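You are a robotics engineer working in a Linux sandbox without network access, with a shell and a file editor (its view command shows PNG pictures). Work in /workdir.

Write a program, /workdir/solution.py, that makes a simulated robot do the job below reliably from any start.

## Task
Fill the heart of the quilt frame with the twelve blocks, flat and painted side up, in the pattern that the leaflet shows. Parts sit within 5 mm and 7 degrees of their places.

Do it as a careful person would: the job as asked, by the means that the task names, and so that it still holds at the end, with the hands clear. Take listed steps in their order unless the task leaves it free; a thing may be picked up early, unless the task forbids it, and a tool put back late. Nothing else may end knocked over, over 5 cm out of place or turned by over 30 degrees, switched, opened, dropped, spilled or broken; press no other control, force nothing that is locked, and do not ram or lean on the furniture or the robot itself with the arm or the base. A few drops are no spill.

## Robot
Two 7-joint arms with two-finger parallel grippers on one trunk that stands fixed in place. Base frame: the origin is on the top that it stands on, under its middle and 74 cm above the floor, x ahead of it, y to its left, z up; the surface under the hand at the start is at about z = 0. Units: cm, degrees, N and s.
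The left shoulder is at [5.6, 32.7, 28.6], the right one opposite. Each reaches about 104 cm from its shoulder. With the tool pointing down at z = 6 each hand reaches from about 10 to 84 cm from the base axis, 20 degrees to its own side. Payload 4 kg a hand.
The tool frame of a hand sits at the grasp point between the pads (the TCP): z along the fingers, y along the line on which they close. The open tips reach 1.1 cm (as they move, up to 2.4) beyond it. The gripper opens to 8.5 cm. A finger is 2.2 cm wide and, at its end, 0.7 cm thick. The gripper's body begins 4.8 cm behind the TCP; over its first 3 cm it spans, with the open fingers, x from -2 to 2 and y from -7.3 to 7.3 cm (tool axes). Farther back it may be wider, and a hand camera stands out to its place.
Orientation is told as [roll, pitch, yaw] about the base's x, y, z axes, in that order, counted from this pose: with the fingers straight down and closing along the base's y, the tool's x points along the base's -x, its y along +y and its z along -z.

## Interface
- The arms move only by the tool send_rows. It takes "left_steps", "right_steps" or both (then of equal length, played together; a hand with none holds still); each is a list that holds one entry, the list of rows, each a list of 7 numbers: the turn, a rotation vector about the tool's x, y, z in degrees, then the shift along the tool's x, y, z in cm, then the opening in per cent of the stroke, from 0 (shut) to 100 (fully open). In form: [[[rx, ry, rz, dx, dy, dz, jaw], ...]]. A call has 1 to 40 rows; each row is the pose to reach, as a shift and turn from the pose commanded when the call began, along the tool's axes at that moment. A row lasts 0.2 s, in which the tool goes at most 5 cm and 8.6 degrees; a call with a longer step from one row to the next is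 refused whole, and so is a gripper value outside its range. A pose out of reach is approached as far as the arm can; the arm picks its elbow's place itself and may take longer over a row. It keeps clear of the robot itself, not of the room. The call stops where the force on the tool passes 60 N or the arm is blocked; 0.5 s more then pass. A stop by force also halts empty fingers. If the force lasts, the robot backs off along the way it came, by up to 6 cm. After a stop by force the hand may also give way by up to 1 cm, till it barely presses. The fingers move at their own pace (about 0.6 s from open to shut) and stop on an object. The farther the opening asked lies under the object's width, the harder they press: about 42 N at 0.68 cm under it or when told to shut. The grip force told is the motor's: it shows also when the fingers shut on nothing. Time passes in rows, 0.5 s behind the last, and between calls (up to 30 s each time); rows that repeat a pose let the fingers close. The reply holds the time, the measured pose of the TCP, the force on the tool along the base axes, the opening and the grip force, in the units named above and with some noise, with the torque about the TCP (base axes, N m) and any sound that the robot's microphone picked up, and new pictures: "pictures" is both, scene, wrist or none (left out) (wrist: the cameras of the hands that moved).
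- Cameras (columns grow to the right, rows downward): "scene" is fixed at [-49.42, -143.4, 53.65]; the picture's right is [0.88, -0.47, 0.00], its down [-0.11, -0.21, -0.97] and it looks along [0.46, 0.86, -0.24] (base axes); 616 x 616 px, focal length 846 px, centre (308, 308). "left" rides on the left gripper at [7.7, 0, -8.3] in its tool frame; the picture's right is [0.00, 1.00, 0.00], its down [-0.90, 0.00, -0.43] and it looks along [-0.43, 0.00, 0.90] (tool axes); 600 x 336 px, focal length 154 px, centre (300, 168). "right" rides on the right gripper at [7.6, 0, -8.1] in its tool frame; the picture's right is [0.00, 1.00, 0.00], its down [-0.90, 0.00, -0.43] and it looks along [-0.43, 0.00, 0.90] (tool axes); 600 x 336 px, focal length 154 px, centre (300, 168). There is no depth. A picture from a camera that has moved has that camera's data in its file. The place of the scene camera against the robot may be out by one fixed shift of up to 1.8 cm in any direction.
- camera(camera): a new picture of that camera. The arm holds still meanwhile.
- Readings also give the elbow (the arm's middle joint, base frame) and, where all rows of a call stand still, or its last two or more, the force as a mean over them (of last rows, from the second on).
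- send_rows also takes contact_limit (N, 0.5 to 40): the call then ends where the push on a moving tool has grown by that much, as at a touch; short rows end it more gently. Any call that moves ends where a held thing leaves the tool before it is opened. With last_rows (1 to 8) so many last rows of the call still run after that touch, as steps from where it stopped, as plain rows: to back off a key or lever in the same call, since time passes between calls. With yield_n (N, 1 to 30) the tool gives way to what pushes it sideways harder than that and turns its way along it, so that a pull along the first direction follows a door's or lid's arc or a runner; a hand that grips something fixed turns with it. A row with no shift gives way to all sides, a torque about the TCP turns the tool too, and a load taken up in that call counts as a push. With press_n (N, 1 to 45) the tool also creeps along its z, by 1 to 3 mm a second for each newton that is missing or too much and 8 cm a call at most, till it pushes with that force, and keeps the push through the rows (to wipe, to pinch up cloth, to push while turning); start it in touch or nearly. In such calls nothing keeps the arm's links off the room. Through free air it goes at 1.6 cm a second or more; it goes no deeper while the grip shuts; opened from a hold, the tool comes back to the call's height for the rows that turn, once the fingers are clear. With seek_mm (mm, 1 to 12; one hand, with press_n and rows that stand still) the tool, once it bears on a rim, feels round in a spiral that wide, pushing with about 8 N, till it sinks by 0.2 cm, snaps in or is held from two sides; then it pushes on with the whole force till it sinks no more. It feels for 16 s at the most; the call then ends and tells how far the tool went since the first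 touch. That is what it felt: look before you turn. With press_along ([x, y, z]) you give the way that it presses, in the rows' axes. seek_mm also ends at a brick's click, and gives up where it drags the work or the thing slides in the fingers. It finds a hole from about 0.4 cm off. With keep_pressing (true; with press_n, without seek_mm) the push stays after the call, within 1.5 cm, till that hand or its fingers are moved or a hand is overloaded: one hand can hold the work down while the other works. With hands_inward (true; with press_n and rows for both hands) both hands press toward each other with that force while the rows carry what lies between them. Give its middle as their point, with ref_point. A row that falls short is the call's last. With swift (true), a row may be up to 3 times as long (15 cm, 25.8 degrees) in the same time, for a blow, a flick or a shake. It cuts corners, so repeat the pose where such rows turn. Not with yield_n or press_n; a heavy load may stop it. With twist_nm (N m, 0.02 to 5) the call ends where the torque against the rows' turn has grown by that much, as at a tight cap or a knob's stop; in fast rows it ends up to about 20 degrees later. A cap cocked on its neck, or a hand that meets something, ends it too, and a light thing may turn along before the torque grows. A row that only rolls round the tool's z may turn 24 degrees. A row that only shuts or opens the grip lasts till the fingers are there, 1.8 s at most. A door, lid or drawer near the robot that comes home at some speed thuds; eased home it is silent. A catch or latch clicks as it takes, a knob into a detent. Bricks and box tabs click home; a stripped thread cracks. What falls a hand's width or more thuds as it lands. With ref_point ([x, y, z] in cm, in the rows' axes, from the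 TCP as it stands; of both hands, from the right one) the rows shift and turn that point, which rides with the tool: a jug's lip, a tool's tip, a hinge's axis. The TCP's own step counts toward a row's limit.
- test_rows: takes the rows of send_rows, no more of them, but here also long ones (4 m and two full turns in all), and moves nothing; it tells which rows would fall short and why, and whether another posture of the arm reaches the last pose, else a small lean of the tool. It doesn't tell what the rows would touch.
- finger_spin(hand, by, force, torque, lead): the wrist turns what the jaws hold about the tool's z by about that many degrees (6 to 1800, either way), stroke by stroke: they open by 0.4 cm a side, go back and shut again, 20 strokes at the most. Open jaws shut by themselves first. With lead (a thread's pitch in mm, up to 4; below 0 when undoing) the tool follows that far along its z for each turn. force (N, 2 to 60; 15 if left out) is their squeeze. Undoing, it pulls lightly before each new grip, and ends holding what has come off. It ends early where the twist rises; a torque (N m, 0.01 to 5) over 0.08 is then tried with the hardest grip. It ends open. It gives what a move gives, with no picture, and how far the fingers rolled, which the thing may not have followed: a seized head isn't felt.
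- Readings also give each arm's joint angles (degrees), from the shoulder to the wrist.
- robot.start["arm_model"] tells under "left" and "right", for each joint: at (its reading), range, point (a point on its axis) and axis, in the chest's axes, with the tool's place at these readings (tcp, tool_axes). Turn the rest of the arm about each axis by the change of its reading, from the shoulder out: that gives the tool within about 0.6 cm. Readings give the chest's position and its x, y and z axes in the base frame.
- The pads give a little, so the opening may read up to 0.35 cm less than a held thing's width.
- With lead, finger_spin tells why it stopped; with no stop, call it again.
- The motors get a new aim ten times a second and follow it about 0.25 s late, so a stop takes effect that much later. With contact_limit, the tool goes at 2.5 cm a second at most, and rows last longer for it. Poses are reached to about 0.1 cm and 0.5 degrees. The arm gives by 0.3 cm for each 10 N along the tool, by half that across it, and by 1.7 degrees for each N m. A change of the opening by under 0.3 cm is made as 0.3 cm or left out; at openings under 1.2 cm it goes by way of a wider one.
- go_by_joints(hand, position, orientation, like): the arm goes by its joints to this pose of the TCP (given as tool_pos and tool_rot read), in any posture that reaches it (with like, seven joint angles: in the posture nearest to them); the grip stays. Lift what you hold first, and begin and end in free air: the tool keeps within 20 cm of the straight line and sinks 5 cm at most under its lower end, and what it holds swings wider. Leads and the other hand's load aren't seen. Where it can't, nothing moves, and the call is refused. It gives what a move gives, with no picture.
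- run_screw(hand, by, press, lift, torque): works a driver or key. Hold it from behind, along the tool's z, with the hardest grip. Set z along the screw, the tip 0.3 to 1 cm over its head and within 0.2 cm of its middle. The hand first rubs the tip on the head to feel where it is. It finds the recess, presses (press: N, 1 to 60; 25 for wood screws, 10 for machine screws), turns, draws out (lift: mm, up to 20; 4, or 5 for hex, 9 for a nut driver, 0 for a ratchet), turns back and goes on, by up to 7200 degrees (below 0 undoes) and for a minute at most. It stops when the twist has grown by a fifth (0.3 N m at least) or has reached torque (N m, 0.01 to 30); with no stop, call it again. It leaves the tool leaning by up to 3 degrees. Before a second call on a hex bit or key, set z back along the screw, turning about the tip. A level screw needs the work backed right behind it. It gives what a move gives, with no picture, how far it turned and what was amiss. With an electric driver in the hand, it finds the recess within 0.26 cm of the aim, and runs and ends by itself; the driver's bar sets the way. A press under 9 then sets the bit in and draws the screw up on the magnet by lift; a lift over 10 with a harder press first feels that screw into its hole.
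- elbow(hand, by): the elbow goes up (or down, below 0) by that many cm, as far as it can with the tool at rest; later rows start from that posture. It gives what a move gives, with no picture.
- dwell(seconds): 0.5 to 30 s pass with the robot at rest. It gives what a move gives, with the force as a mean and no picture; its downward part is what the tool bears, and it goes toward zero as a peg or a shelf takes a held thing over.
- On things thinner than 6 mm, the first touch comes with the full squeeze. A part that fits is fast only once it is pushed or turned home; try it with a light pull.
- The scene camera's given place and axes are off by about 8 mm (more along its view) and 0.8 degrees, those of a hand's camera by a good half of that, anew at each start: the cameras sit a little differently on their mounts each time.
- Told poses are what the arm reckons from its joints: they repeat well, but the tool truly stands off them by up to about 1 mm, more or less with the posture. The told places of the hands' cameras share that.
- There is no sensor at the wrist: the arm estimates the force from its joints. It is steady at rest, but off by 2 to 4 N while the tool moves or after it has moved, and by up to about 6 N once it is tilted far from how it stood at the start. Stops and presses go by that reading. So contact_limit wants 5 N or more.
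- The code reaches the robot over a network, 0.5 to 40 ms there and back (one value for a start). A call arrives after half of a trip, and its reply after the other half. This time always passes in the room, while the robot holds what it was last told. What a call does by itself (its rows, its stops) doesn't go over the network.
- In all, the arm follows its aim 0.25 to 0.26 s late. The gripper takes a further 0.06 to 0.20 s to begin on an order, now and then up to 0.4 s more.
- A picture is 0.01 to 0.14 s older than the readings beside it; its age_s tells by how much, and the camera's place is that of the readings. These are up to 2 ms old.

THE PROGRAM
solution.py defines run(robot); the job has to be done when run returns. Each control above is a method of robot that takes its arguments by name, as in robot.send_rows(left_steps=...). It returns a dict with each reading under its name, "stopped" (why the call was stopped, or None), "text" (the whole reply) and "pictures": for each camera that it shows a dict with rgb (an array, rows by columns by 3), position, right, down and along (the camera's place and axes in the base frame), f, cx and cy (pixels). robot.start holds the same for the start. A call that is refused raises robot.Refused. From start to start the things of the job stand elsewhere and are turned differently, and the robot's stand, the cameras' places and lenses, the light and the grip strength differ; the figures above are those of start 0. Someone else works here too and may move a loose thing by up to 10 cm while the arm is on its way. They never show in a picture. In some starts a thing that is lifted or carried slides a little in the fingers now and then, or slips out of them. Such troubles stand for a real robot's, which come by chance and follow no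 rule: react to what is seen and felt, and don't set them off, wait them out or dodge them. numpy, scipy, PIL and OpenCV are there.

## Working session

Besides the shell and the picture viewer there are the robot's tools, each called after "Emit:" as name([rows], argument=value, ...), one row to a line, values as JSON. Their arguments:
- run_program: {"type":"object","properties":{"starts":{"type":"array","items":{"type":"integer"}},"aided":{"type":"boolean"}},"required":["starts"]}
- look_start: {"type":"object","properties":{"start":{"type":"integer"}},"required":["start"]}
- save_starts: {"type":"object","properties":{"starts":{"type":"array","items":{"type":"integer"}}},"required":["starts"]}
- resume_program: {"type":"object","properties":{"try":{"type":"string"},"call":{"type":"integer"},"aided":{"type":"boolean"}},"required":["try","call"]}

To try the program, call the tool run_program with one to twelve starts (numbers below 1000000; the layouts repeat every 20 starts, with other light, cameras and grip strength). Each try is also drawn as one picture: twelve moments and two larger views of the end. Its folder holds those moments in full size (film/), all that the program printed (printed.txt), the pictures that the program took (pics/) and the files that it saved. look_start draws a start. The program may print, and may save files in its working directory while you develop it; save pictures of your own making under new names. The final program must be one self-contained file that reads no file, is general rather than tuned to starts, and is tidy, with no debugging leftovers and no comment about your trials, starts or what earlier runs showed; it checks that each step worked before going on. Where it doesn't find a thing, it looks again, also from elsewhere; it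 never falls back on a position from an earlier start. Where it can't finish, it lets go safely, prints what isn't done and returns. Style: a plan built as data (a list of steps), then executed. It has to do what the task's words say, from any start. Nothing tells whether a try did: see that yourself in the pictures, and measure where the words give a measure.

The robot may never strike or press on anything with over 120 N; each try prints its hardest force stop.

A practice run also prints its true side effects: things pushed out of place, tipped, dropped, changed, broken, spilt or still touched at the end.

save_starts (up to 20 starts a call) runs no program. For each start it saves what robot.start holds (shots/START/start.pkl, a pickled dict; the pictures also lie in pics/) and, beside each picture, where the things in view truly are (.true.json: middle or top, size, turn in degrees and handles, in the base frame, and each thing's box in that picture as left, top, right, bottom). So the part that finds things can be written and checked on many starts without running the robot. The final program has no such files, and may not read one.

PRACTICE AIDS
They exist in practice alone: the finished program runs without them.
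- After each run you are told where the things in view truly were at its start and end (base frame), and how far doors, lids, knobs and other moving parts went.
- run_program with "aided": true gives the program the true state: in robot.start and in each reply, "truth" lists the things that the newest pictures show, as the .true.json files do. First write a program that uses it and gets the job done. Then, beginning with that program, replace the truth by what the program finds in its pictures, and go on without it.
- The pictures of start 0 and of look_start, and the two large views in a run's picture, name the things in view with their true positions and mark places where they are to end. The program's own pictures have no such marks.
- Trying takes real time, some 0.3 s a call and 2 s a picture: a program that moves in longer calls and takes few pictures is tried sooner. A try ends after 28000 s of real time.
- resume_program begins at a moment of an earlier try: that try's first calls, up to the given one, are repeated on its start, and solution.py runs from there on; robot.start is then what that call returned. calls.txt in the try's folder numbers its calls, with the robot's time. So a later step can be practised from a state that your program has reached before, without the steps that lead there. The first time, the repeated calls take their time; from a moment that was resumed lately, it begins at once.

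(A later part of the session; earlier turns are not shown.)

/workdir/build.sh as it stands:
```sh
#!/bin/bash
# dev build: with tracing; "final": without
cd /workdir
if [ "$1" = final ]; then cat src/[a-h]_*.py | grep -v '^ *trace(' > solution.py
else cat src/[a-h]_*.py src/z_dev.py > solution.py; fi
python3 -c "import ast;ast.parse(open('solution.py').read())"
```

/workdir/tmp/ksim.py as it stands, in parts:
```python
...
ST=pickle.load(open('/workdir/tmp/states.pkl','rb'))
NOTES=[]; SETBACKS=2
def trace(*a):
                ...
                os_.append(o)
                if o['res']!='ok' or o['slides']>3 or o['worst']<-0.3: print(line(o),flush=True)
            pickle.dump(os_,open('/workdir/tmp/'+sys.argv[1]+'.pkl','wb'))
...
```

```bash
cd /workdir && export OMP_NUM_THREADS=1 OPENBLAS_NUM_THREADS=1; pkill -f ksim.py; sleep 1; sed -i "s/^NOTES=\[\]; SETBACKS=2/NOTES=[]; SETBACKS=1/; s/o\['worst'\]<-0.3/o['worst']<-2 or o['setbacks'] or o['short']/" tmp/ksim.py; (CASES=hard.pkl nohup python3 -u -B tmp/ksim.py new3 160 616 > tmp/o1.txt 2>&1 &); ./build.sh; python3 tmp/lint.py
```

```text
unused arg edges eye
```

Emit:
run_program(starts=[110,117,111,100])

```text
start 110: the program ran to its end; ended at 1282 s after 581 calls; force stops 0; side effects: none; picture: runs/036_start110/film.png
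truly, at the start (base frame, cm): quilt frame middle [20.5, 9.7, 1.8], turned -87.0 degrees; pink long wedge block middle [36.3, -32.4, 0.9], turned 166.0 degrees; pink long wedge block middle [1.9, 49.9, 0.9], turned -16.0 degrees; teal wide slant block middle [36.1, 46.6, 0.9], turned -117.0 degrees; teal wide slant block middle [12.7, -7.3, 0.9], turned 170.0 degrees; red short wedge block middle [29.3, -17.5, 0.9], turned 106.0 degrees; red short wedge block middle [1.6, 22.7, 0.9], turned -21.0 degrees; pink slim slant block middle [14.3, -15.8, 0.9], turned 120.0 degrees; pink slim slant block middle [27.1, 43.1, 0.9], turned -11.0 degrees; red square block middle [21.2, 26.6, 0.9], turned -86.0 degrees; white square block middle [7.2, -21.8, 0.9], turned 121.0 degrees; white square block middle [29.9, 35.3, 0.9], turned 160.0 degrees; red square block middle [46.1, -20.3, 0.9], turned 38.0 degrees; leaflet middle [44.3, 6.5, 13.3], turned -90.0 degrees
truly, at the end (base frame, cm): quilt frame middle [20.5, 9.7, 1.8], turned -87.0 degrees; pink long wedge block middle [18.2, 6.0, 3.5], turned -42.0 degrees; pink long wedge block middle [17.8, 13.2, 3.5], turned -132.0 degrees; teal wide slant block middle [23.7, 14.7, 3.5], turned -42.0 degrees; teal wide slant block middle [24.1, 5.4, 3.5], turned -132.0 degrees; red short wedge block middle [24.7, 18.4, 3.5], turned -42.0 degrees; red short wedge block middle [25.6, 1.6, 3.5], turned -132.0 degrees; pink slim slant block middle [27.3, 13.7, 3.5], turned -86.0 degrees; pink slim slant block middle [27.6, 6.4, 3.5], turned -87.0 degrees; red square block middle [19.2, 9.8, 3.5], turned -132.0 degrees; white square block middle [21.4, 12.3, 3.5], turned -42.0 degrees; white square block middle [21.6, 7.5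, 3.5], turned 48.0 degrees; red square block middle [23.8, 10.0, 3.5], turned 138.0 degrees; white arrow shaft middle [25.8, -49.0, 1.2], turned 0.0 degrees; white arrow feather middle [30.0, -40.1, 0.5], turned 8.0 degrees; round sign middle [25.8, -66.5, 2.1], turned -90.0 degrees
Setback: the pink long wedge block has left the fingers.
Setback: the teal wide slant block has left the fingers.
Setback: the pink slim slant block has left the fingers.
All twelve blocks lie in the heart.
cpu 93

start 117: the program ran to its end; ended at 862 s after 423 calls; force stops 0; side effects: none; picture: runs/036_start117/film.png
truly, at the start (base frame, cm): quilt frame middle [33.1, 20.3, 1.8], turned -81.0 degrees; pink long wedge block middle [33.3, -8.8, 0.9], turned -177.0 degrees; pink long wedge block middle [34.9, 59.1, 0.9], turned -150.0 degrees; teal wide slant block middle [40.3, 43.9, 0.9], turned -77.0 degrees; teal wide slant block middle [42.4, -18.9, 0.9], turned 145.0 degrees; red short wedge block middle [20.7, -20.4, 0.9], turned 108.0 degrees; red short wedge block middle [26.0, 48.4, 0.9], turned -98.0 degrees; pink slim slant block middle [13.5, 12.2, 0.9], turned 117.0 degrees; red square block middle [58.6, 49.9, 0.9], turned 57.0 degrees; white square block middle [48.4, -6.1, 0.9], turned 79.0 degrees; white square block middle [16.5, 41.5, 0.9], turned -133.0 degrees; red square block middle [29.4, -20.0, 0.9], turned 23.0 degrees; leaflet middle [58.2, 20.5, 13.3], turned -90.0 degrees; white arrow feather middle [35.0, -30.1, 0.5], turned 8.0 degrees; brown arrow head middle [23.9, -31.3, 0.5], turned -15.0 degrees
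truly, at the end (base frame, cm): quilt frame middle [33.1, 20.3, 1.8], turned -81.0 degrees; pink long wedge block middle [31.3, 16.3, 3.5], turned -36.0 degrees; pink long wedge block middle [30.0, 23.4, 3.5], turned -126.0 degrees; teal wide slant block middle [35.7, 25.6, 3.5], turned -36.0 degrees; teal wide slant block middle [37.3, 16.4, 3.5], turned -126.0 degrees; red short wedge block middle [36.4, 29.3, 3.5], turned -36.0 degrees; red short wedge block middle [39.1, 12.8, 3.5], turned -126.0 degrees; pink slim slant block middle [39.7, 25.1, 3.5], turned 99.0 degrees; pink slim slant block middle [40.7, 17.9, 3.5], turned 98.0 degrees; red square block middle [31.8, 20.2, 3.5], turned -36.0 degrees; white square block middle [34.5, 18.2, 3.5], turned 144.0 degrees; white square block middle [33.8, 22.9, 3.5], turned -126.0 degrees; red square block middle [36.5, 20.9, 3.5], turned 54.0 degrees; leaflet middle [58.2, -56.5, 13.3], turned -90.0 degrees; round sign middle [30.8, -56.5, 2.1], turned -90.0 degrees; leaflet middle [58.2, 20.5, 13.3], turned -90.0 degrees
All twelve blocks lie in the heart.
cpu 100

start 111: the program ran to its end; ended at 757 s after 397 calls; force stops 0; side effects: none; picture: runs/036_start111/film.png
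truly, at the start (base frame, cm): quilt frame middle [36.4, 4.6, 1.8], turned -89.0 degrees; pink long wedge block middle [39.0, -18.2, 0.9], turned 89.0 degrees; pink long wedge block middle [31.7, 25.6, 0.9], turned 157.0 degrees; teal wide slant block middle [45.4, 42.1, 0.9], turned -138.0 degrees; teal wide slant block middle [18.0, -6.9, 0.9], turned -164.0 degrees; red short wedge block middle [53.4, -24.7, 0.9], turned -92.0 degrees; red short wedge block middle [28.0, 39.9, 0.9], turned -85.0 degrees; pink slim slant block middle [31.8, -24.8, 0.9], turned 97.0 degrees; pink slim slant block middle [47.1, 29.2, 0.9], turned -142.0 degrees; red square block middle [19.2, 27.8, 0.9], turned 96.0 degrees; white square block middle [32.5, -38.4, 0.9], turned 139.0 degrees; white square block middle [16.9, 39.9, 0.9], turned -109.0 degrees; red square block middle [28.8, -18.0, 0.9], turned -96.0 degrees; leaflet middle [63.0, 5.8, 13.3], turned -90.0 degrees
truly, at the end (base frame, cm): quilt frame middle [36.4, 4.6, 1.8], turned -89.0 degrees; pink long wedge block middle [33.9, 1.0, 3.5], turned -44.0 degrees; pink long wedge block middle [33.8, 8.2, 3.5], turned -134.0 degrees; teal wide slant block middle [39.8, 9.3, 3.5], turned 136.0 degrees; teal wide slant block middle [39.8, -0.1, 3.5], turned -134.0 degrees; red short wedge block middle [40.9, 12.9, 3.5], turned -44.0 degrees; red short wedge block middle [41.1, -3.5, 3.5], turned -134.0 degrees; pink slim slant block middle [43.5, 8.3, 3.5], turned 90.0 degrees; pink slim slant block middle [43.6, 1.2, 3.5], turned 93.0 degrees; red square block middle [39.7, 4.8, 3.5], turned 136.0 degrees; white square block middle [37.5, 2.3, 3.5], turned 136.0 degrees; white square block middle [37.3, 7.1,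 3.5], turned -134.0 degrees; red square block middle [35.1, 4.6, 3.5], turned -44.0 degrees; white arrow shaft middle [35.8, -54.0, 1.2], turned 0.0 degrees; white arrow feather middle [40.0, -45.1, 0.5], turned 8.0 degrees; brown arrow head middle [28.9, -46.3, 0.5], turned -15.0 degrees
All twelve blocks lie in the heart.
cpu 37

start 100: the program ran to its end; ended at 1058 s after 489 calls; force stops 0; side effects: none; picture: runs/036_start100/film.png
truly, at the start (base frame, cm): quilt frame middle [36.8, 2.9, 1.8], turned -88.0 degrees; pink long wedge block middle [40.2, -15.9, 0.9], turned 13.0 degrees; pink long wedge block middle [34.0, 22.7, 0.9], turned 160.0 degrees; teal wide slant block middle [52.4, 36.7, 0.9], turned 41.0 degrees; teal wide slant block middle [26.5, -18.8, 0.9], turned -70.0 degrees; red short wedge block middle [37.1, -23.8, 0.9], turned -27.0 degrees; red short wedge block middle [29.7, 34.7, 0.9], turned -95.0 degrees; pink slim slant block middle [55.4, -27.0, 0.9], turned -117.0 degrees; pink slim slant block middle [33.0, 45.0, 0.9], turned 167.0 degrees; red square block middle [15.7, 27.3, 0.9], turned 93.0 degrees; white square block middle [17.5, -33.8, 0.9], turned -64.0 degrees; white square block middle [20.0, 36.5, 0.9], turned -176.0 degrees; red square block middle [39.5, -38.6, 0.9], turned 79.0 degrees; leaflet middle [63.2, 5.5, 13.3], turned -90.0 degrees
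truly, at the end (base frame, cm): quilt frame middle [36.8, 2.9, 1.8], turned -88.0 degrees; pink long wedge block middle [34.5, -0.8, 3.5], turned -43.0 degrees; pink long wedge block middle [34.2, 6.5, 3.5], turned -133.0 degrees; teal wide slant block middle [40.1, 7.6, 3.5], turned -43.0 degrees; teal wide slant block middle [40.4, -1.6, 3.5], turned 47.0 degrees; red short wedge block middle [41.2, 11.3, 3.5], turned -43.0 degrees; red short wedge block middle [41.7, -5.2, 3.5], turned -133.0 degrees; pink slim slant block middle [43.7, 6.8, 3.5], turned -89.0 degrees; pink slim slant block middle [44.1, -0.5, 3.5], turned 92.0 degrees; red square block middle [40.2, 3.0, 3.5], turned 47.0 degrees; white square block middle [37.9, 0.5, 3.5], turned -133.0 degrees; white square block middle [37.8, 5.3, 3.5], turned -133.0 degrees; red square block middle [35.5, 2.9, 3.5], turned 137.0 degrees; white arrow shaft middle [35.8, -54.0, 1.2], turned 0.0 degrees; white arrow feather middle [40.0, -45.1, 0.5], turned 8.0 degrees; brown arrow head middle [28.9, -46.3, 0.5], turned -15.0 degrees
Setback: the pink long wedge block has left the fingers.
Setback: the white square block has left the fingers.
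All twelve blocks lie in the heart.
cpu 74
```

```bash
cd /workdir; grep "slide \|slid \|stray \|back \|REFUSED\|DISTRUST\|TEXT" runs/036_*/trace.txt | cut -c10-190; cat tmp/o1.txt
```

```text
start100/trace.txt:[22] stray pink long wedge [ 40.12 -16.01] None
start100/trace.txt:[68] stray pink long wedge [34.98 12.47] [  35.01   13.01    5.29   -0.74   -0.05 -153.65]
start100/trace.txt:[191] stray white square [21.38 33.29] [ 21.39  34.87   1.6  -91.87  -1.67  12.21]
start100/trace.txt:[208] stray white square [36.38 23.18] None
start100/trace.txt:[412] slide left [32.97 44.98  1.82] [0. 0. 0.] lead 1.5 [  7.   -12.12   0.  ] lean 25 [-137.  -43. -134.  109.  -10.   53.   65.]
start100/trace.txt:[422] slid [  7.07 -12.12  -0.32]
start100/trace.txt:[427] stray pink slim slant [39.97 32.86] None
start110/trace.txt:[63] slide right [ 1.83 49.85  1.82] [-2.42  0.33  0.  ] lead 7.8 [13.52 -3.62  0.  ] lean 55 [ 66.  84.   0.  17. -56.  79.  96.]
start110/trace.txt:[72] slid [13.55 -3.59 -0.01]
start110/trace.txt:[81] stray pink long wedge [15.41 46.4 ] None
start110/trace.txt:[124] stray pink long wedge [18.79  9.86] [  18.25   12.19    5.34   15.92   -5.88 -162.78]
start110/trace.txt:[265] stray red square [ 46.16 -20.25] None
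start110/trace.txt:[351] stray teal wide slant [36.28 44.07] None
start110/trace.txt:[381] slide right [ 0.94 22.69  1.79] [0. 0. 0.] lead 2.3 [ 4.   -6.93  0.  ] lean 12 [ 97.  36.  -0. 101.  18.  39.  99.]
start110/trace.txt:[391] slid [ 3.85 -6.65  0.  ]
start110/trace.txt:[396] stray red short wedge [ 4.14 16.28] None
start110/trace.txt:[507] stray pink slim slant [21.29 -7.15] [  19.85  -11.3    -0.04 -178.94   -0.74  -50.49]
start110/trace.txt:[534] stray pink slim slant [ 31.62 -25.97] [ 33.93 -21.45   0.94  93.65  -0.    66.26]
start110/trace.txt:[550] stray pink slim slant [ 24.8  -10.35] None
start117/trace.txt:[48] slide left [34.77 59.32  1.81] [0. 0. 0.] lead 2.1 [ 0. -8.  0.] lean 25 [-11.  30.   0. 122.  36.  43.  41.]
start117/trace.txt:[58] slid [ 0.05 -7.86 -0.03]
start117/trace.txt:[63] stray pink long wedge [34.86 51.16] None
start117/trace.txt:[300] stray red short wedge [ 20.11 -18.87] None
start117/trace.txt:[326] slide left [ 7.94 43.54  1.82] [ 0.84 -0.04 -0.  ] lead 1.3 [12.12  7.    0.  ] lean 40 [  -5.   47.   43.  114.  -10.   66. -140.]
start117/trace.txt:[335] slid [12.03  7.07 -0.35]
start117/trace.txt:[343] stray pink slim slant [20.07 50.54] None
313 L10 pink slim slant [  2.7  40.7 122.2] -> [ 2.7 40.7]: no hand gets at the block slides 0 picks 0 setb 2 worst 9.0 short 0 cpu 9
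303 L10 pink slim slant [-3.8 48.  90.9] -> [-3.8 48. ]: no hand gets at the block slides 0 picks 0 setb 2 worst 9.0 short 0 cpu 203
283 L10 pink slim slant [  1.9  42.7 112.4] -> [ 1.9 42.7]: no hand gets at the block slides 0 picks 0 setb 2 worst 9.0 short 0 cpu 10
546 L17 pink slim slant [  0.8  40.4 -43.2] -> [ 0.8 40.4]: no hand gets at the block slides 0 picks 0 setb 2 worst 9.0 short 0 cpu 43
```

```bash
cd /workdir; tail -n 30 tmp/o1.txt; pgrep -fa ksim.py; cat build.sh; wc -l src/*.py
```

```text
313 L10 pink slim slant [  2.7  40.7 122.2] -> [ 2.7 40.7]: no hand gets at the block slides 0 picks 0 setb 2 worst 9.0 short 0 cpu 9
303 L10 pink slim slant [-3.8 48.  90.9] -> [-3.8 48. ]: no hand gets at the block slides 0 picks 0 setb 2 worst 9.0 short 0 cpu 203
283 L10 pink slim slant [  1.9  42.7 112.4] -> [ 1.9 42.7]: no hand gets at the block slides 0 picks 0 setb 2 worst 9.0 short 0 cpu 10
546 L17 pink slim slant [  0.8  40.4 -43.2] -> [ 0.8 40.4]: no hand gets at the block slides 0 picks 0 setb 2 worst 9.0 short 0 cpu 43
104 L3 white square [  7.6  45.7 -82.7] -> [ 7.6 45.7]: no hand gets at the block slides 0 picks 0 setb 2 worst 9.0 short 0 cpu 9
293 L10 pink slim slant [ -1.3  44.5 104.9] -> [-1.3 44.5]: no hand gets at the block slides 0 picks 0 setb 2 worst 9.0 short 0 cpu 18
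#!/bin/bash
# dev build: with tracing; "final": without
cd /workdir
if [ "$1" = final ]; then cat src/[a-h]_*.py | grep -v '^ *trace(' > solution.py
else cat src/[a-h]_*.py src/z_dev.py > solution.py; fi
python3 -c "import ast;ast.parse(open('solution.py').read())"
   134 src/a_base.py
   173 src/b_parts.py
   447 src/c_vision.py
   110 src/d_arm.py
   347 src/e_motion.py
   172 src/f_grips.py
   314 src/g_survey.py
   401 src/h_job.py
    31 src/z_dev.py
  2129 total
```

```bash
cd /workdir; cat tmp/o1.txt | wc -l; cat tmp/ksim.py; cat tmp/k6.py; cat src/f_grips.py
```

```text
6
# kinematic check of the planning: one block put somewhere, is it brought to its slot?
import pickle,sys,glob,os,time,io,contextlib
SRC=os.environ.get('SRC','/workdir/src')
exec(''.join(open(f).read() for f in sorted(glob.glob(SRC+'/[a-h]_*.py'))))
np.set_printoptions(precision=1,suppress=True,linewidth=200)
ST=pickle.load(open('/workdir/tmp/states.pkl','rb'))
NOTES=[]; SETBACKS=1
def trace(*a):
    if str(a[0]).split()[0] in('slide','fetch','set','retrieve','room','sweep','back','make'): 
        NOTES.append(' '.join(map(str,a)))
        if globals().get('ECHO'): print(NOTES[-1])
class Fake:
    class Refused(Exception): pass
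    def __init__(s,st): s.start={**st['start'],'pictures':st['pictures']}; s.worst=9; s.calls=0; s.short=0
    def reply(s,arm,j):
        n=numbers(arm.chain.forward(j)[0][0]@DOWN); s.calls+=1
        return {f'{arm.side}_joint angles':j,f'{arm.side}_tool_pos':n[:3],f'{arm.side}_tool_rot':n[3:],f'{arm.side}_gripper_width':arm.load.width if arm.load else arm.jaw*JAW,'stopped':None}
    def check(s,arm,js): s.worst=min(s.worst,arm.clearance(js,arm.other.body(arm.other.joints))[0].min())
    def go_by_joints(s,hand,like,**k):
        arm=s.arms[hand]; s.check(arm,np.linspace(arm.joints,like,12)); return s.reply(arm,np.array(like))
    def send_rows(s,left_steps=None,right_steps=None,**k):
        arm=s.arms['left' if left_steps else 'right']; j=arm.joints; rows=(left_steps or right_steps)[0]; js=[]
        for row in rows[::-3][::-1]:
            m=np.eye(4); m[:3,:3]=Rotation.from_rotvec(row[:3],degrees=True).as_matrix(); m[:3,3]=row[3:6]
            j2,ok=arm.chain.follow(j,arm.aim@m)
            if not ok[0] or arm.chain.slack(j2)[0]<0: s.short+=1
            else: j=j2[0]
            js.append(j)
        s.check(arm,np.array(js)); return s.reply(arm,j)
class V: pass
View.sort_colours=lambda s:None
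def look(arm): v=V(); v.tool=arm.tool; return v
Arm.look=look
def make(k):
    st=ST[k]; r=Fake(st); job=Job(r); r.arms={a.side:a for a in job.arms}
    room=job.room; room.corner,room.leaflets,room.frame,room.doubt=st['corner'],st['leaflets'],st['frame'],0.2
    for a,h in zip(job.arms,st['homes']):
        a.home=h; a.note(r.reply(a,h)); a.aim=a.tool
    job.survey.clear=st['clear'].copy(); job.survey.loose=[Block(KINDS[i],p) for i,p in st['loose']]
    return job,r
def free(job,kind,place,others):
    pts=carried(place,kind.skin); out=kind.lying(place)
    cols=np.concatenate([a.chain.column for a in job.arms])
    if job.room.distance(pts).min()<0.8 or ball_distance(pts,cols).min()<0.3 or not job.room.on_table(pts).all(): return False
    return all(separation(out,o)[0]>0.8 for o in [b.kind.lying(b.place) for b in others]+[carried(job.room.frame,raised(BORDER,0))[:,:2]])
def attempt(k,ki,place,others,seed=0):
    job,r=make(k); sv=job.survey; kind=KINDS[ki]; rng=np.random.default_rng(seed); NOTES.clear()
    truth=[place]; sv.loose=[Block(KINDS[i],p) for i,p in others]+[Block(kind,place)]
    slot=[s for s in SLOTS if s.kind is kind][-(seed%2)]; n=Counter()
    sv.look_again=lambda arm,b:b
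    job.gauge=lambda arm,b:0
    def locate(stray):
        views=[]
        for h in (15,14): views.append(sv.look_at(stray.spot,h,sv.arms,views,slant=8))
        sv.loose.append(Block(kind,truth[0]))
    sv.locate=locate
    def press(arm,touch): arm.set_opening(0); arm.steer(lifted(touch,1)); arm.steer(touch); return 0
    job.press=press
    def slide(arm,touch,shift,*a):
        Job.slide(job,arm,touch,shift,*a); n['slides']+=1; truth[0]=pose(*shift[:3,3]*rng.choice([1,1,.9,.7,.3]))@truth[0]
    job.slide=slide
    def pick(arm,grip,place):
        arm.steer(grip.low(place)); arm.trail=[]; arm.load=Grip(kind,grip.place,grip.width,grip.cost); arm.rise(); n['picks']+=1
    job.pick=pick
    def set_down(arm,t):
        Job.set_down(job,arm,t); truth[0]=level(t,THICK)
    job.set_down=set_down
    def insert(arm,s): arm.load=None; sv.laid[s]=s.place
    job.insert=insert
    sv.laid={}; g=globals(); keep=g['SLOTS']; g['SLOTS']=[slot]; t=time.process_time(); out=io.StringIO()
    if hasattr(job,'hooks'): job.hooks(locals())
    try:
        with contextlib.redirect_stdout(sys.stdout if g.get('ECHO') else out):
            job.lay(slot)
            for a in job.arms: a.go_home()
        res='ok'
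    except Trouble as e: res=str(e)
    finally: g['SLOTS']=keep
    return dict(k=k,ki=ki,place=place,others=others,seed=seed,res=res,slides=n['slides'],picks=n['picks'],cpu=time.process_time()-t,worst=r.worst,short=r.short,notes=list(NOTES),setbacks=out.getvalue().count('Setback'),end=truth[0])
def sample(seed):
    rng=np.random.default_rng(seed); k=seed%20; job,r=make(k); L=ST[k]['loose']
    for _ in range(3000):
        i=rng.integers(len(L)); ki,p=L[i]; kind=KINDS[ki]
        a=rng.uniform(0,2*np.pi); d=rng.uniform(3,10); x,y,_,_,_,yaw=numbers(p)
        place=pose(x+d*np.cos(a),y+d*np.sin(a),THICK,yaw=yaw+rng.uniform(-30,30))
        others=[e for e in L if e[0]>ki]
        if not free(job,kind,place,[Block(KINDS[j],q) for j,q in others]): continue
        job.survey.loose=[Block(KINDS[j],q) for j,q in others]
        grips=[g for g in grips_of(kind,(0,20,-20)) if g.fits(place,job.survey.relief())]
        easy=any(len(a.options([g.high(place) for g in grips],[g.low(place) for g in grips])[0]) for a in job.arms)
        if not easy: return k,ki,place,others,seed,_
def line(o):
    return '%d L%d %s %s -> %s: %s slides %d picks %d setb %d worst %.1f short %d cpu %.0f'%(o['seed'],o['k'],KINDS[o['ki']].name,numbers(o['place'])[[0,1,5]],numbers(o['end'])[[0,1]],o['res'],o['slides'],o['picks'],o['setbacks'],o['worst'],o['short'],o['cpu'])
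def go(c): return attempt(*c[:5])
if __name__=='__main__':
    from multiprocessing import Pool
    with Pool(2) as p:
        if sys.argv[1]=='sample':
            cs=p.map(sample,range(int(sys.argv[2]))); cs=[c for c in cs if c]; pickle.dump(cs,open('/workdir/tmp/cases.pkl','wb')); print(len(cs),np.mean([c[5]+1 for c in cs]))
        else:
            cs=pickle.load(open('/workdir/tmp/'+os.environ.get('CASES','cases.pkl'),'rb'))[int(sys.argv[2]):int(sys.argv[3])]; os_=[]
            for o in p.imap(go,cs):
                os_.append(o)
                if o['res']!='ok' or o['slides']>3 or o['worst']<-2 or o['setbacks'] or o['short']: print(line(o),flush=True)
            pickle.dump(os_,open('/workdir/tmp/'+sys.argv[1]+'.pkl','wb'))
            print('ok',sum(o['res']=='ok' for o in os_),'of',len(os_),'slides',np.bincount([o['slides'] for o in os_]),'cpu',np.mean([o['cpu'] for o in os_]))
__name__='x'
exec(open('/workdir/tmp/ksim.py').read())
cs={c[4]:c for c in pickle.load(open('/workdir/tmp/hard.pkl','rb'))}
ECHO=1
if os.environ.get('R'):
    _r=Arm.route
    def route(s,a,b,o,load=None):
        w=_r(s,a,b,o,load); g,l=s.clearance(np.array([a,b]),o,load)
        print('  route',s.side,a.round(),b.round(),bool(load),g,l,w and len(w)); return w
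    Arm.route=route
for seed in map(int,sys.argv[1:]): print(line(attempt(*cs[seed])))


# ---------------------------------------------------------------- how to take a block and where to let it go

BITE = 0.55         # the fingers take only the top of a block, so that they stay above its neighbours in the frame
SPARE = 1.4         # the fingers open this much wider than a block
TILTS = {0: 0, 10: 20, -10: 28, 20: 50, -20: 85, 30: 120, -30: 220, 42: 260}     # the hand's lean and its cost
LAYING_TILTS = (0, 10, -10, 20, -20, 30)
LEAD = 1.35         # fingertips that slide a block need this much of it ahead of them


@dataclass(eq=False)
class Grip:
    kind: Kind
    place: np.ndarray       # of the tool, in the block's axes
    width: float
    cost: float

    def block(self, tool):
        return tool @ np.linalg.inv(self.place)

    def low(self, block):
        return block @ self.place

    def high(self, block):
        return lifted(block @ self.place, max(CRUISE + 0.6 - self.kind.lowest(block), 3))

    @property
    def bite(self):
        """How far the fingertips reach under the painted face."""
        return -carried(self.place, raised(rectangle(1.1, 1), FINGERTIP))[:, 2].min()

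    def fits(self, block, relief):
        """Whether the open fingers stay above the things beside the block."""
        across = self.width / 2 + np.linspace(0.1, SPARE / 2 + 0.9, 5)
        tips = carried(self.low(block), np.array(list(itertools.product(
            np.linspace(-1.1, 1.1, 6), np.r_[across, -across], (FINGERTIP, FINGERTIP - 1.5)))))
        return (tips[:, 2] > relief.level(tips) + 0.05).all()


def grips_of(kind, tilts=TILTS):
    """The ways to take a flat block across its width, with the hand leaning along its length."""
    grips = []
    shifts = (0, -2, 2) if np.sort(abs(kind.outline[:, 0]))[0] > 3.2 else (0,)
    for yaw, shift, tilt in itertools.product(range(0, 360, 90 if len(kind.turns) == 4 else 180), shifts, tilts):
        side = 1 if tilt >= 0 else -1
        lowest_corner = pose(yaw=yaw) @ pose(shift + side * 1.1 * np.exp(-abs(tilt) / 20), 0, -BITE, pitch=tilt)
        place = lowest_corner @ pose(-side * 1.1, 0, FINGERTIP) @ DOWN
        grips.append(Grip(kind, place, kind.width, TILTS[tilt] + 15 * abs(shift)))
    return grips


def any_grips_of(kind, block, relief):
    """The ways to take a block by any two opposite faces, however it lies."""
    pairs = [(np.eye(4), kind.width), (pose(roll=90), THICK)] + [(pose(yaw=90), kind.width)] * (len(kind.turns) == 4)
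    grips = []
    for (axes, width), pitch, yaw in itertools.product(pairs, range(0, 360, 15), (0, 180)):
        towards = pose(z=-THICK / 2) @ axes @ pose(pitch=pitch) @ pose(yaw=yaw)
        surface = 1 / abs(towards[:3, 2] / [abs(kind.outline[:, 0]).min(), kind.width / 2, THICK / 2]).max()
        lean = slope(block @ towards)
        if lean < 70 and surface < 2.4:
            deepest_first = (
                Grip(kind, towards @ pose(z=surface - depth + FINGERTIP) @ DOWN, width, 0.03 * lean ** 2 + cost)
                for depth, cost in ((1.0, 0), (0.7, 20), (0.45, 60)))
            grips += itertools.islice((grip for grip in deepest_first if grip.fits(block, relief)), 1)
    return grips


def attitudes_of(kind):
    """The ways to let a block go on the table. Each costs the more, the less likely the block then comes to lie flat.

    From an edge of its underside it falls flat, or, tilted past its balance, on its side; from a tip it falls anyhow.
    """
    attitudes = [(pose(), 0), (pose(roll=180), 2500)]
    for angle, cost in ((25, 200), (45, 700), (65, 750), (92, 950), (105, 1100)):
        attitudes += [(pose(pitch=angle), cost), (pose(pitch=-angle), cost)]
    for start, end in sides_of(kind.outline):
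        turn = pose(yaw=np.degrees(np.arctan2(*(end - start)[1::-1])))
        along, inward, _ = (kind.middle - start) @ turn[:3, :3]
        if 0.5 < along < np.linalg.norm(end - start) - 0.5:
            balance = np.degrees(np.arctan2(inward, THICK / 2))
            costs = {20: 50, balance - 16: 200, balance - 7: 300, 90: 900, 172 - balance: 1200}
            attitudes += [(pose(roll=angle) @ turn.T, cost) for angle, cost in costs.items()]
    return [(lifted(lean, -kind.lowest(lean)), cost) for lean, cost in attitudes]


@dataclass(eq=False)
class Move:
    """One arm takes a block with one grip, from a posture over it to a posture over the target."""
    arm: Arm
    grip: Grip
    target: np.ndarray
    over_source: np.ndarray
    over_target: np.ndarray
    cost: float

    @cached_property
    def way(self):
        """The postures through which the block is carried; None if there is no free way to it, or on with it."""
        arm, others = self.arm, self.arm.other.body(self.arm.other.home)
        onward = (arm.route(arm.joints, self.over_source, others)
                  and arm.route(self.over_source, self.over_target, others, self.grip))
        return onward and [self.over_source, *onward]


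def moves_of(arms, grips, source, targets, extra_costs=None):
    """The ways to bring a block from the source to one of the targets with one of the grips, the easiest first."""
    moves = []
    for arm in arms:
        taken, over_source, source_cost = arm.options([g.high(source) for g in grips], [g.low(source) for g in grips])
        source_cost = source_cost + 0.15 * effort(over_source, arm.joints)
        pairs = [(i, j) for i in np.unique(taken) for j, target in enumerate(targets)
                 if slope(grips[i].low(target) @ DOWN) < 65]
        left, over_target, target_cost = arm.options([grips[i].high(targets[j]) for i, j in pairs],
                                                     [grips[i].low(targets[j]) for i, j in pairs])
        for pair in np.unique(left):
            i, j = pairs[pair]
            firsts, lasts = over_source[taken == i], over_target[left == pair]
            costs = source_cost[taken == i, None] + target_cost[left == pair] + 0.5 * effort(firsts[:, None], lasts)
            a, b = np.unravel_index(np.argmin(costs), costs.shape)
            cost = costs[a, b] + grips[i].cost + (extra_costs[j] if extra_costs else 0)
            moves.append(Move(arm, grips[i], targets[j], firsts[a], lasts[b], cost))
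    return sorted(moves, key=lambda move: move.cost)


def touching(point, tool):
    """The pose, turned like the tool, in which the shut fingertips rest on a level face around the point."""
    tips = raised(rectangle(1.1, 0.7), SHUT_FINGERTIP) @ tool[:3, :3].T
    bearing = np.average(tips, 0, np.exp((tips[:, 2].min() - tips[:, 2]) / 0.1))
    return pose(*(point - [*bearing[:2], tips[:, 2].min()] - tool[:3, 3])) @ tool


def slides_of(arms, kind, place, shifts):
    """Ways to slide a block under the fingertips, in the shifts' order: arm, posture over the end, touch and shift."""
    top, loose = kind.top(place), slope(place) < 2 and place[2, 3] < THICK + 0.3
    corners = carried(place, raised(grown(kind.outline, -0.75), 0))
    points = np.array([top, *corners, *(top + corners) / 2] if loose else [top])
    tools = [pose(pitch=lean, yaw=yaw) @ DOWN
             for yaw in range(0, 360, 15) for lean in (0, 12, -12, 25, -25, 40, 55, 62)]
    touches = np.array([touching(point, tool) for point in points for tool in tools])
    hover, points = pose(z=max(CRUISE + 1.5 - top[2], 2)), np.repeat(points, len(tools), 0)
    awkward = 600 * (1 + touches[:, 2, 2]) + 30 * np.linalg.norm(points - top, axis=1)
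    usable = [(arm, arm.touchable(touches)) for arm in arms]
    for shift in shifts:
        moved, choices = shift @ touches, []
        halfway = (touches + moved) / 2
        way = np.array([hover @ moved, hover @ halfway, hover @ touches, touches, halfway, moved])
        ahead = run_within(kind.lying(place), points[:, :2], unit(moved[:, :2, 3] - touches[:, :2, 3]))
        lack = np.maximum(LEAD - ahead, 0) if loose else np.zeros(len(points))
        for arm, some in usable:
            some = some[lack[some] < 0.25]
            which, joints, costs = arm.options(*way[:, some], shut=True)
            costs = costs + 0.3 * effort(joints, arm.joints) + (awkward + 600 * lack)[some[which]]
            choices += zip(costs, itertools.repeat(arm), joints, some[which])
        for _, arm, joints, which in sorted(choices, key=lambda choice: choice[0])[:30:8]:
            trace("slide", arm.side, top, points[which] - top, "lead %.1f" % ahead[which], (moved - touches)[which, :3, 3], "lean %.0f" % slope(touches[which] @ DOWN), joints.round())
            yield arm, joints, touches[which], shift


def way_in(slot, laid, eagerness):
    """Two places in the frame: where a block sinks clear of the laid blocks, and where it then sinks clear of the rim.

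    The laid blocks stand higher than the rim, so between the two the block can push them aside. With more eagerness
    it keeps farther from both.
    """
    shifts = np.stack(np.meshgrid(*[np.linspace(-0.9, 0.9, 91)] * 2), -1).reshape(-1, 2)
    off, outline = np.linalg.norm(shifts, axis=1), slot.kind.lying(slot.place)
    to_blocks, to_rim = (np.min([separation(outline, other, shifts) for other in others] + [np.ones(len(shifts))], 0)
                         for others in (laid, sides_of(HEART)[..., :2]))
    first = np.minimum(to_blocks, 0.45 * eagerness) - 0.2 * off
    second = np.minimum(to_rim, 0.25 * eagerness) - 0.25 * off + 0.15 * np.minimum(to_blocks, 0.05)
    return [pose(*shifts[np.argmax(score)]) @ slot.place for score in (first, second)]
```

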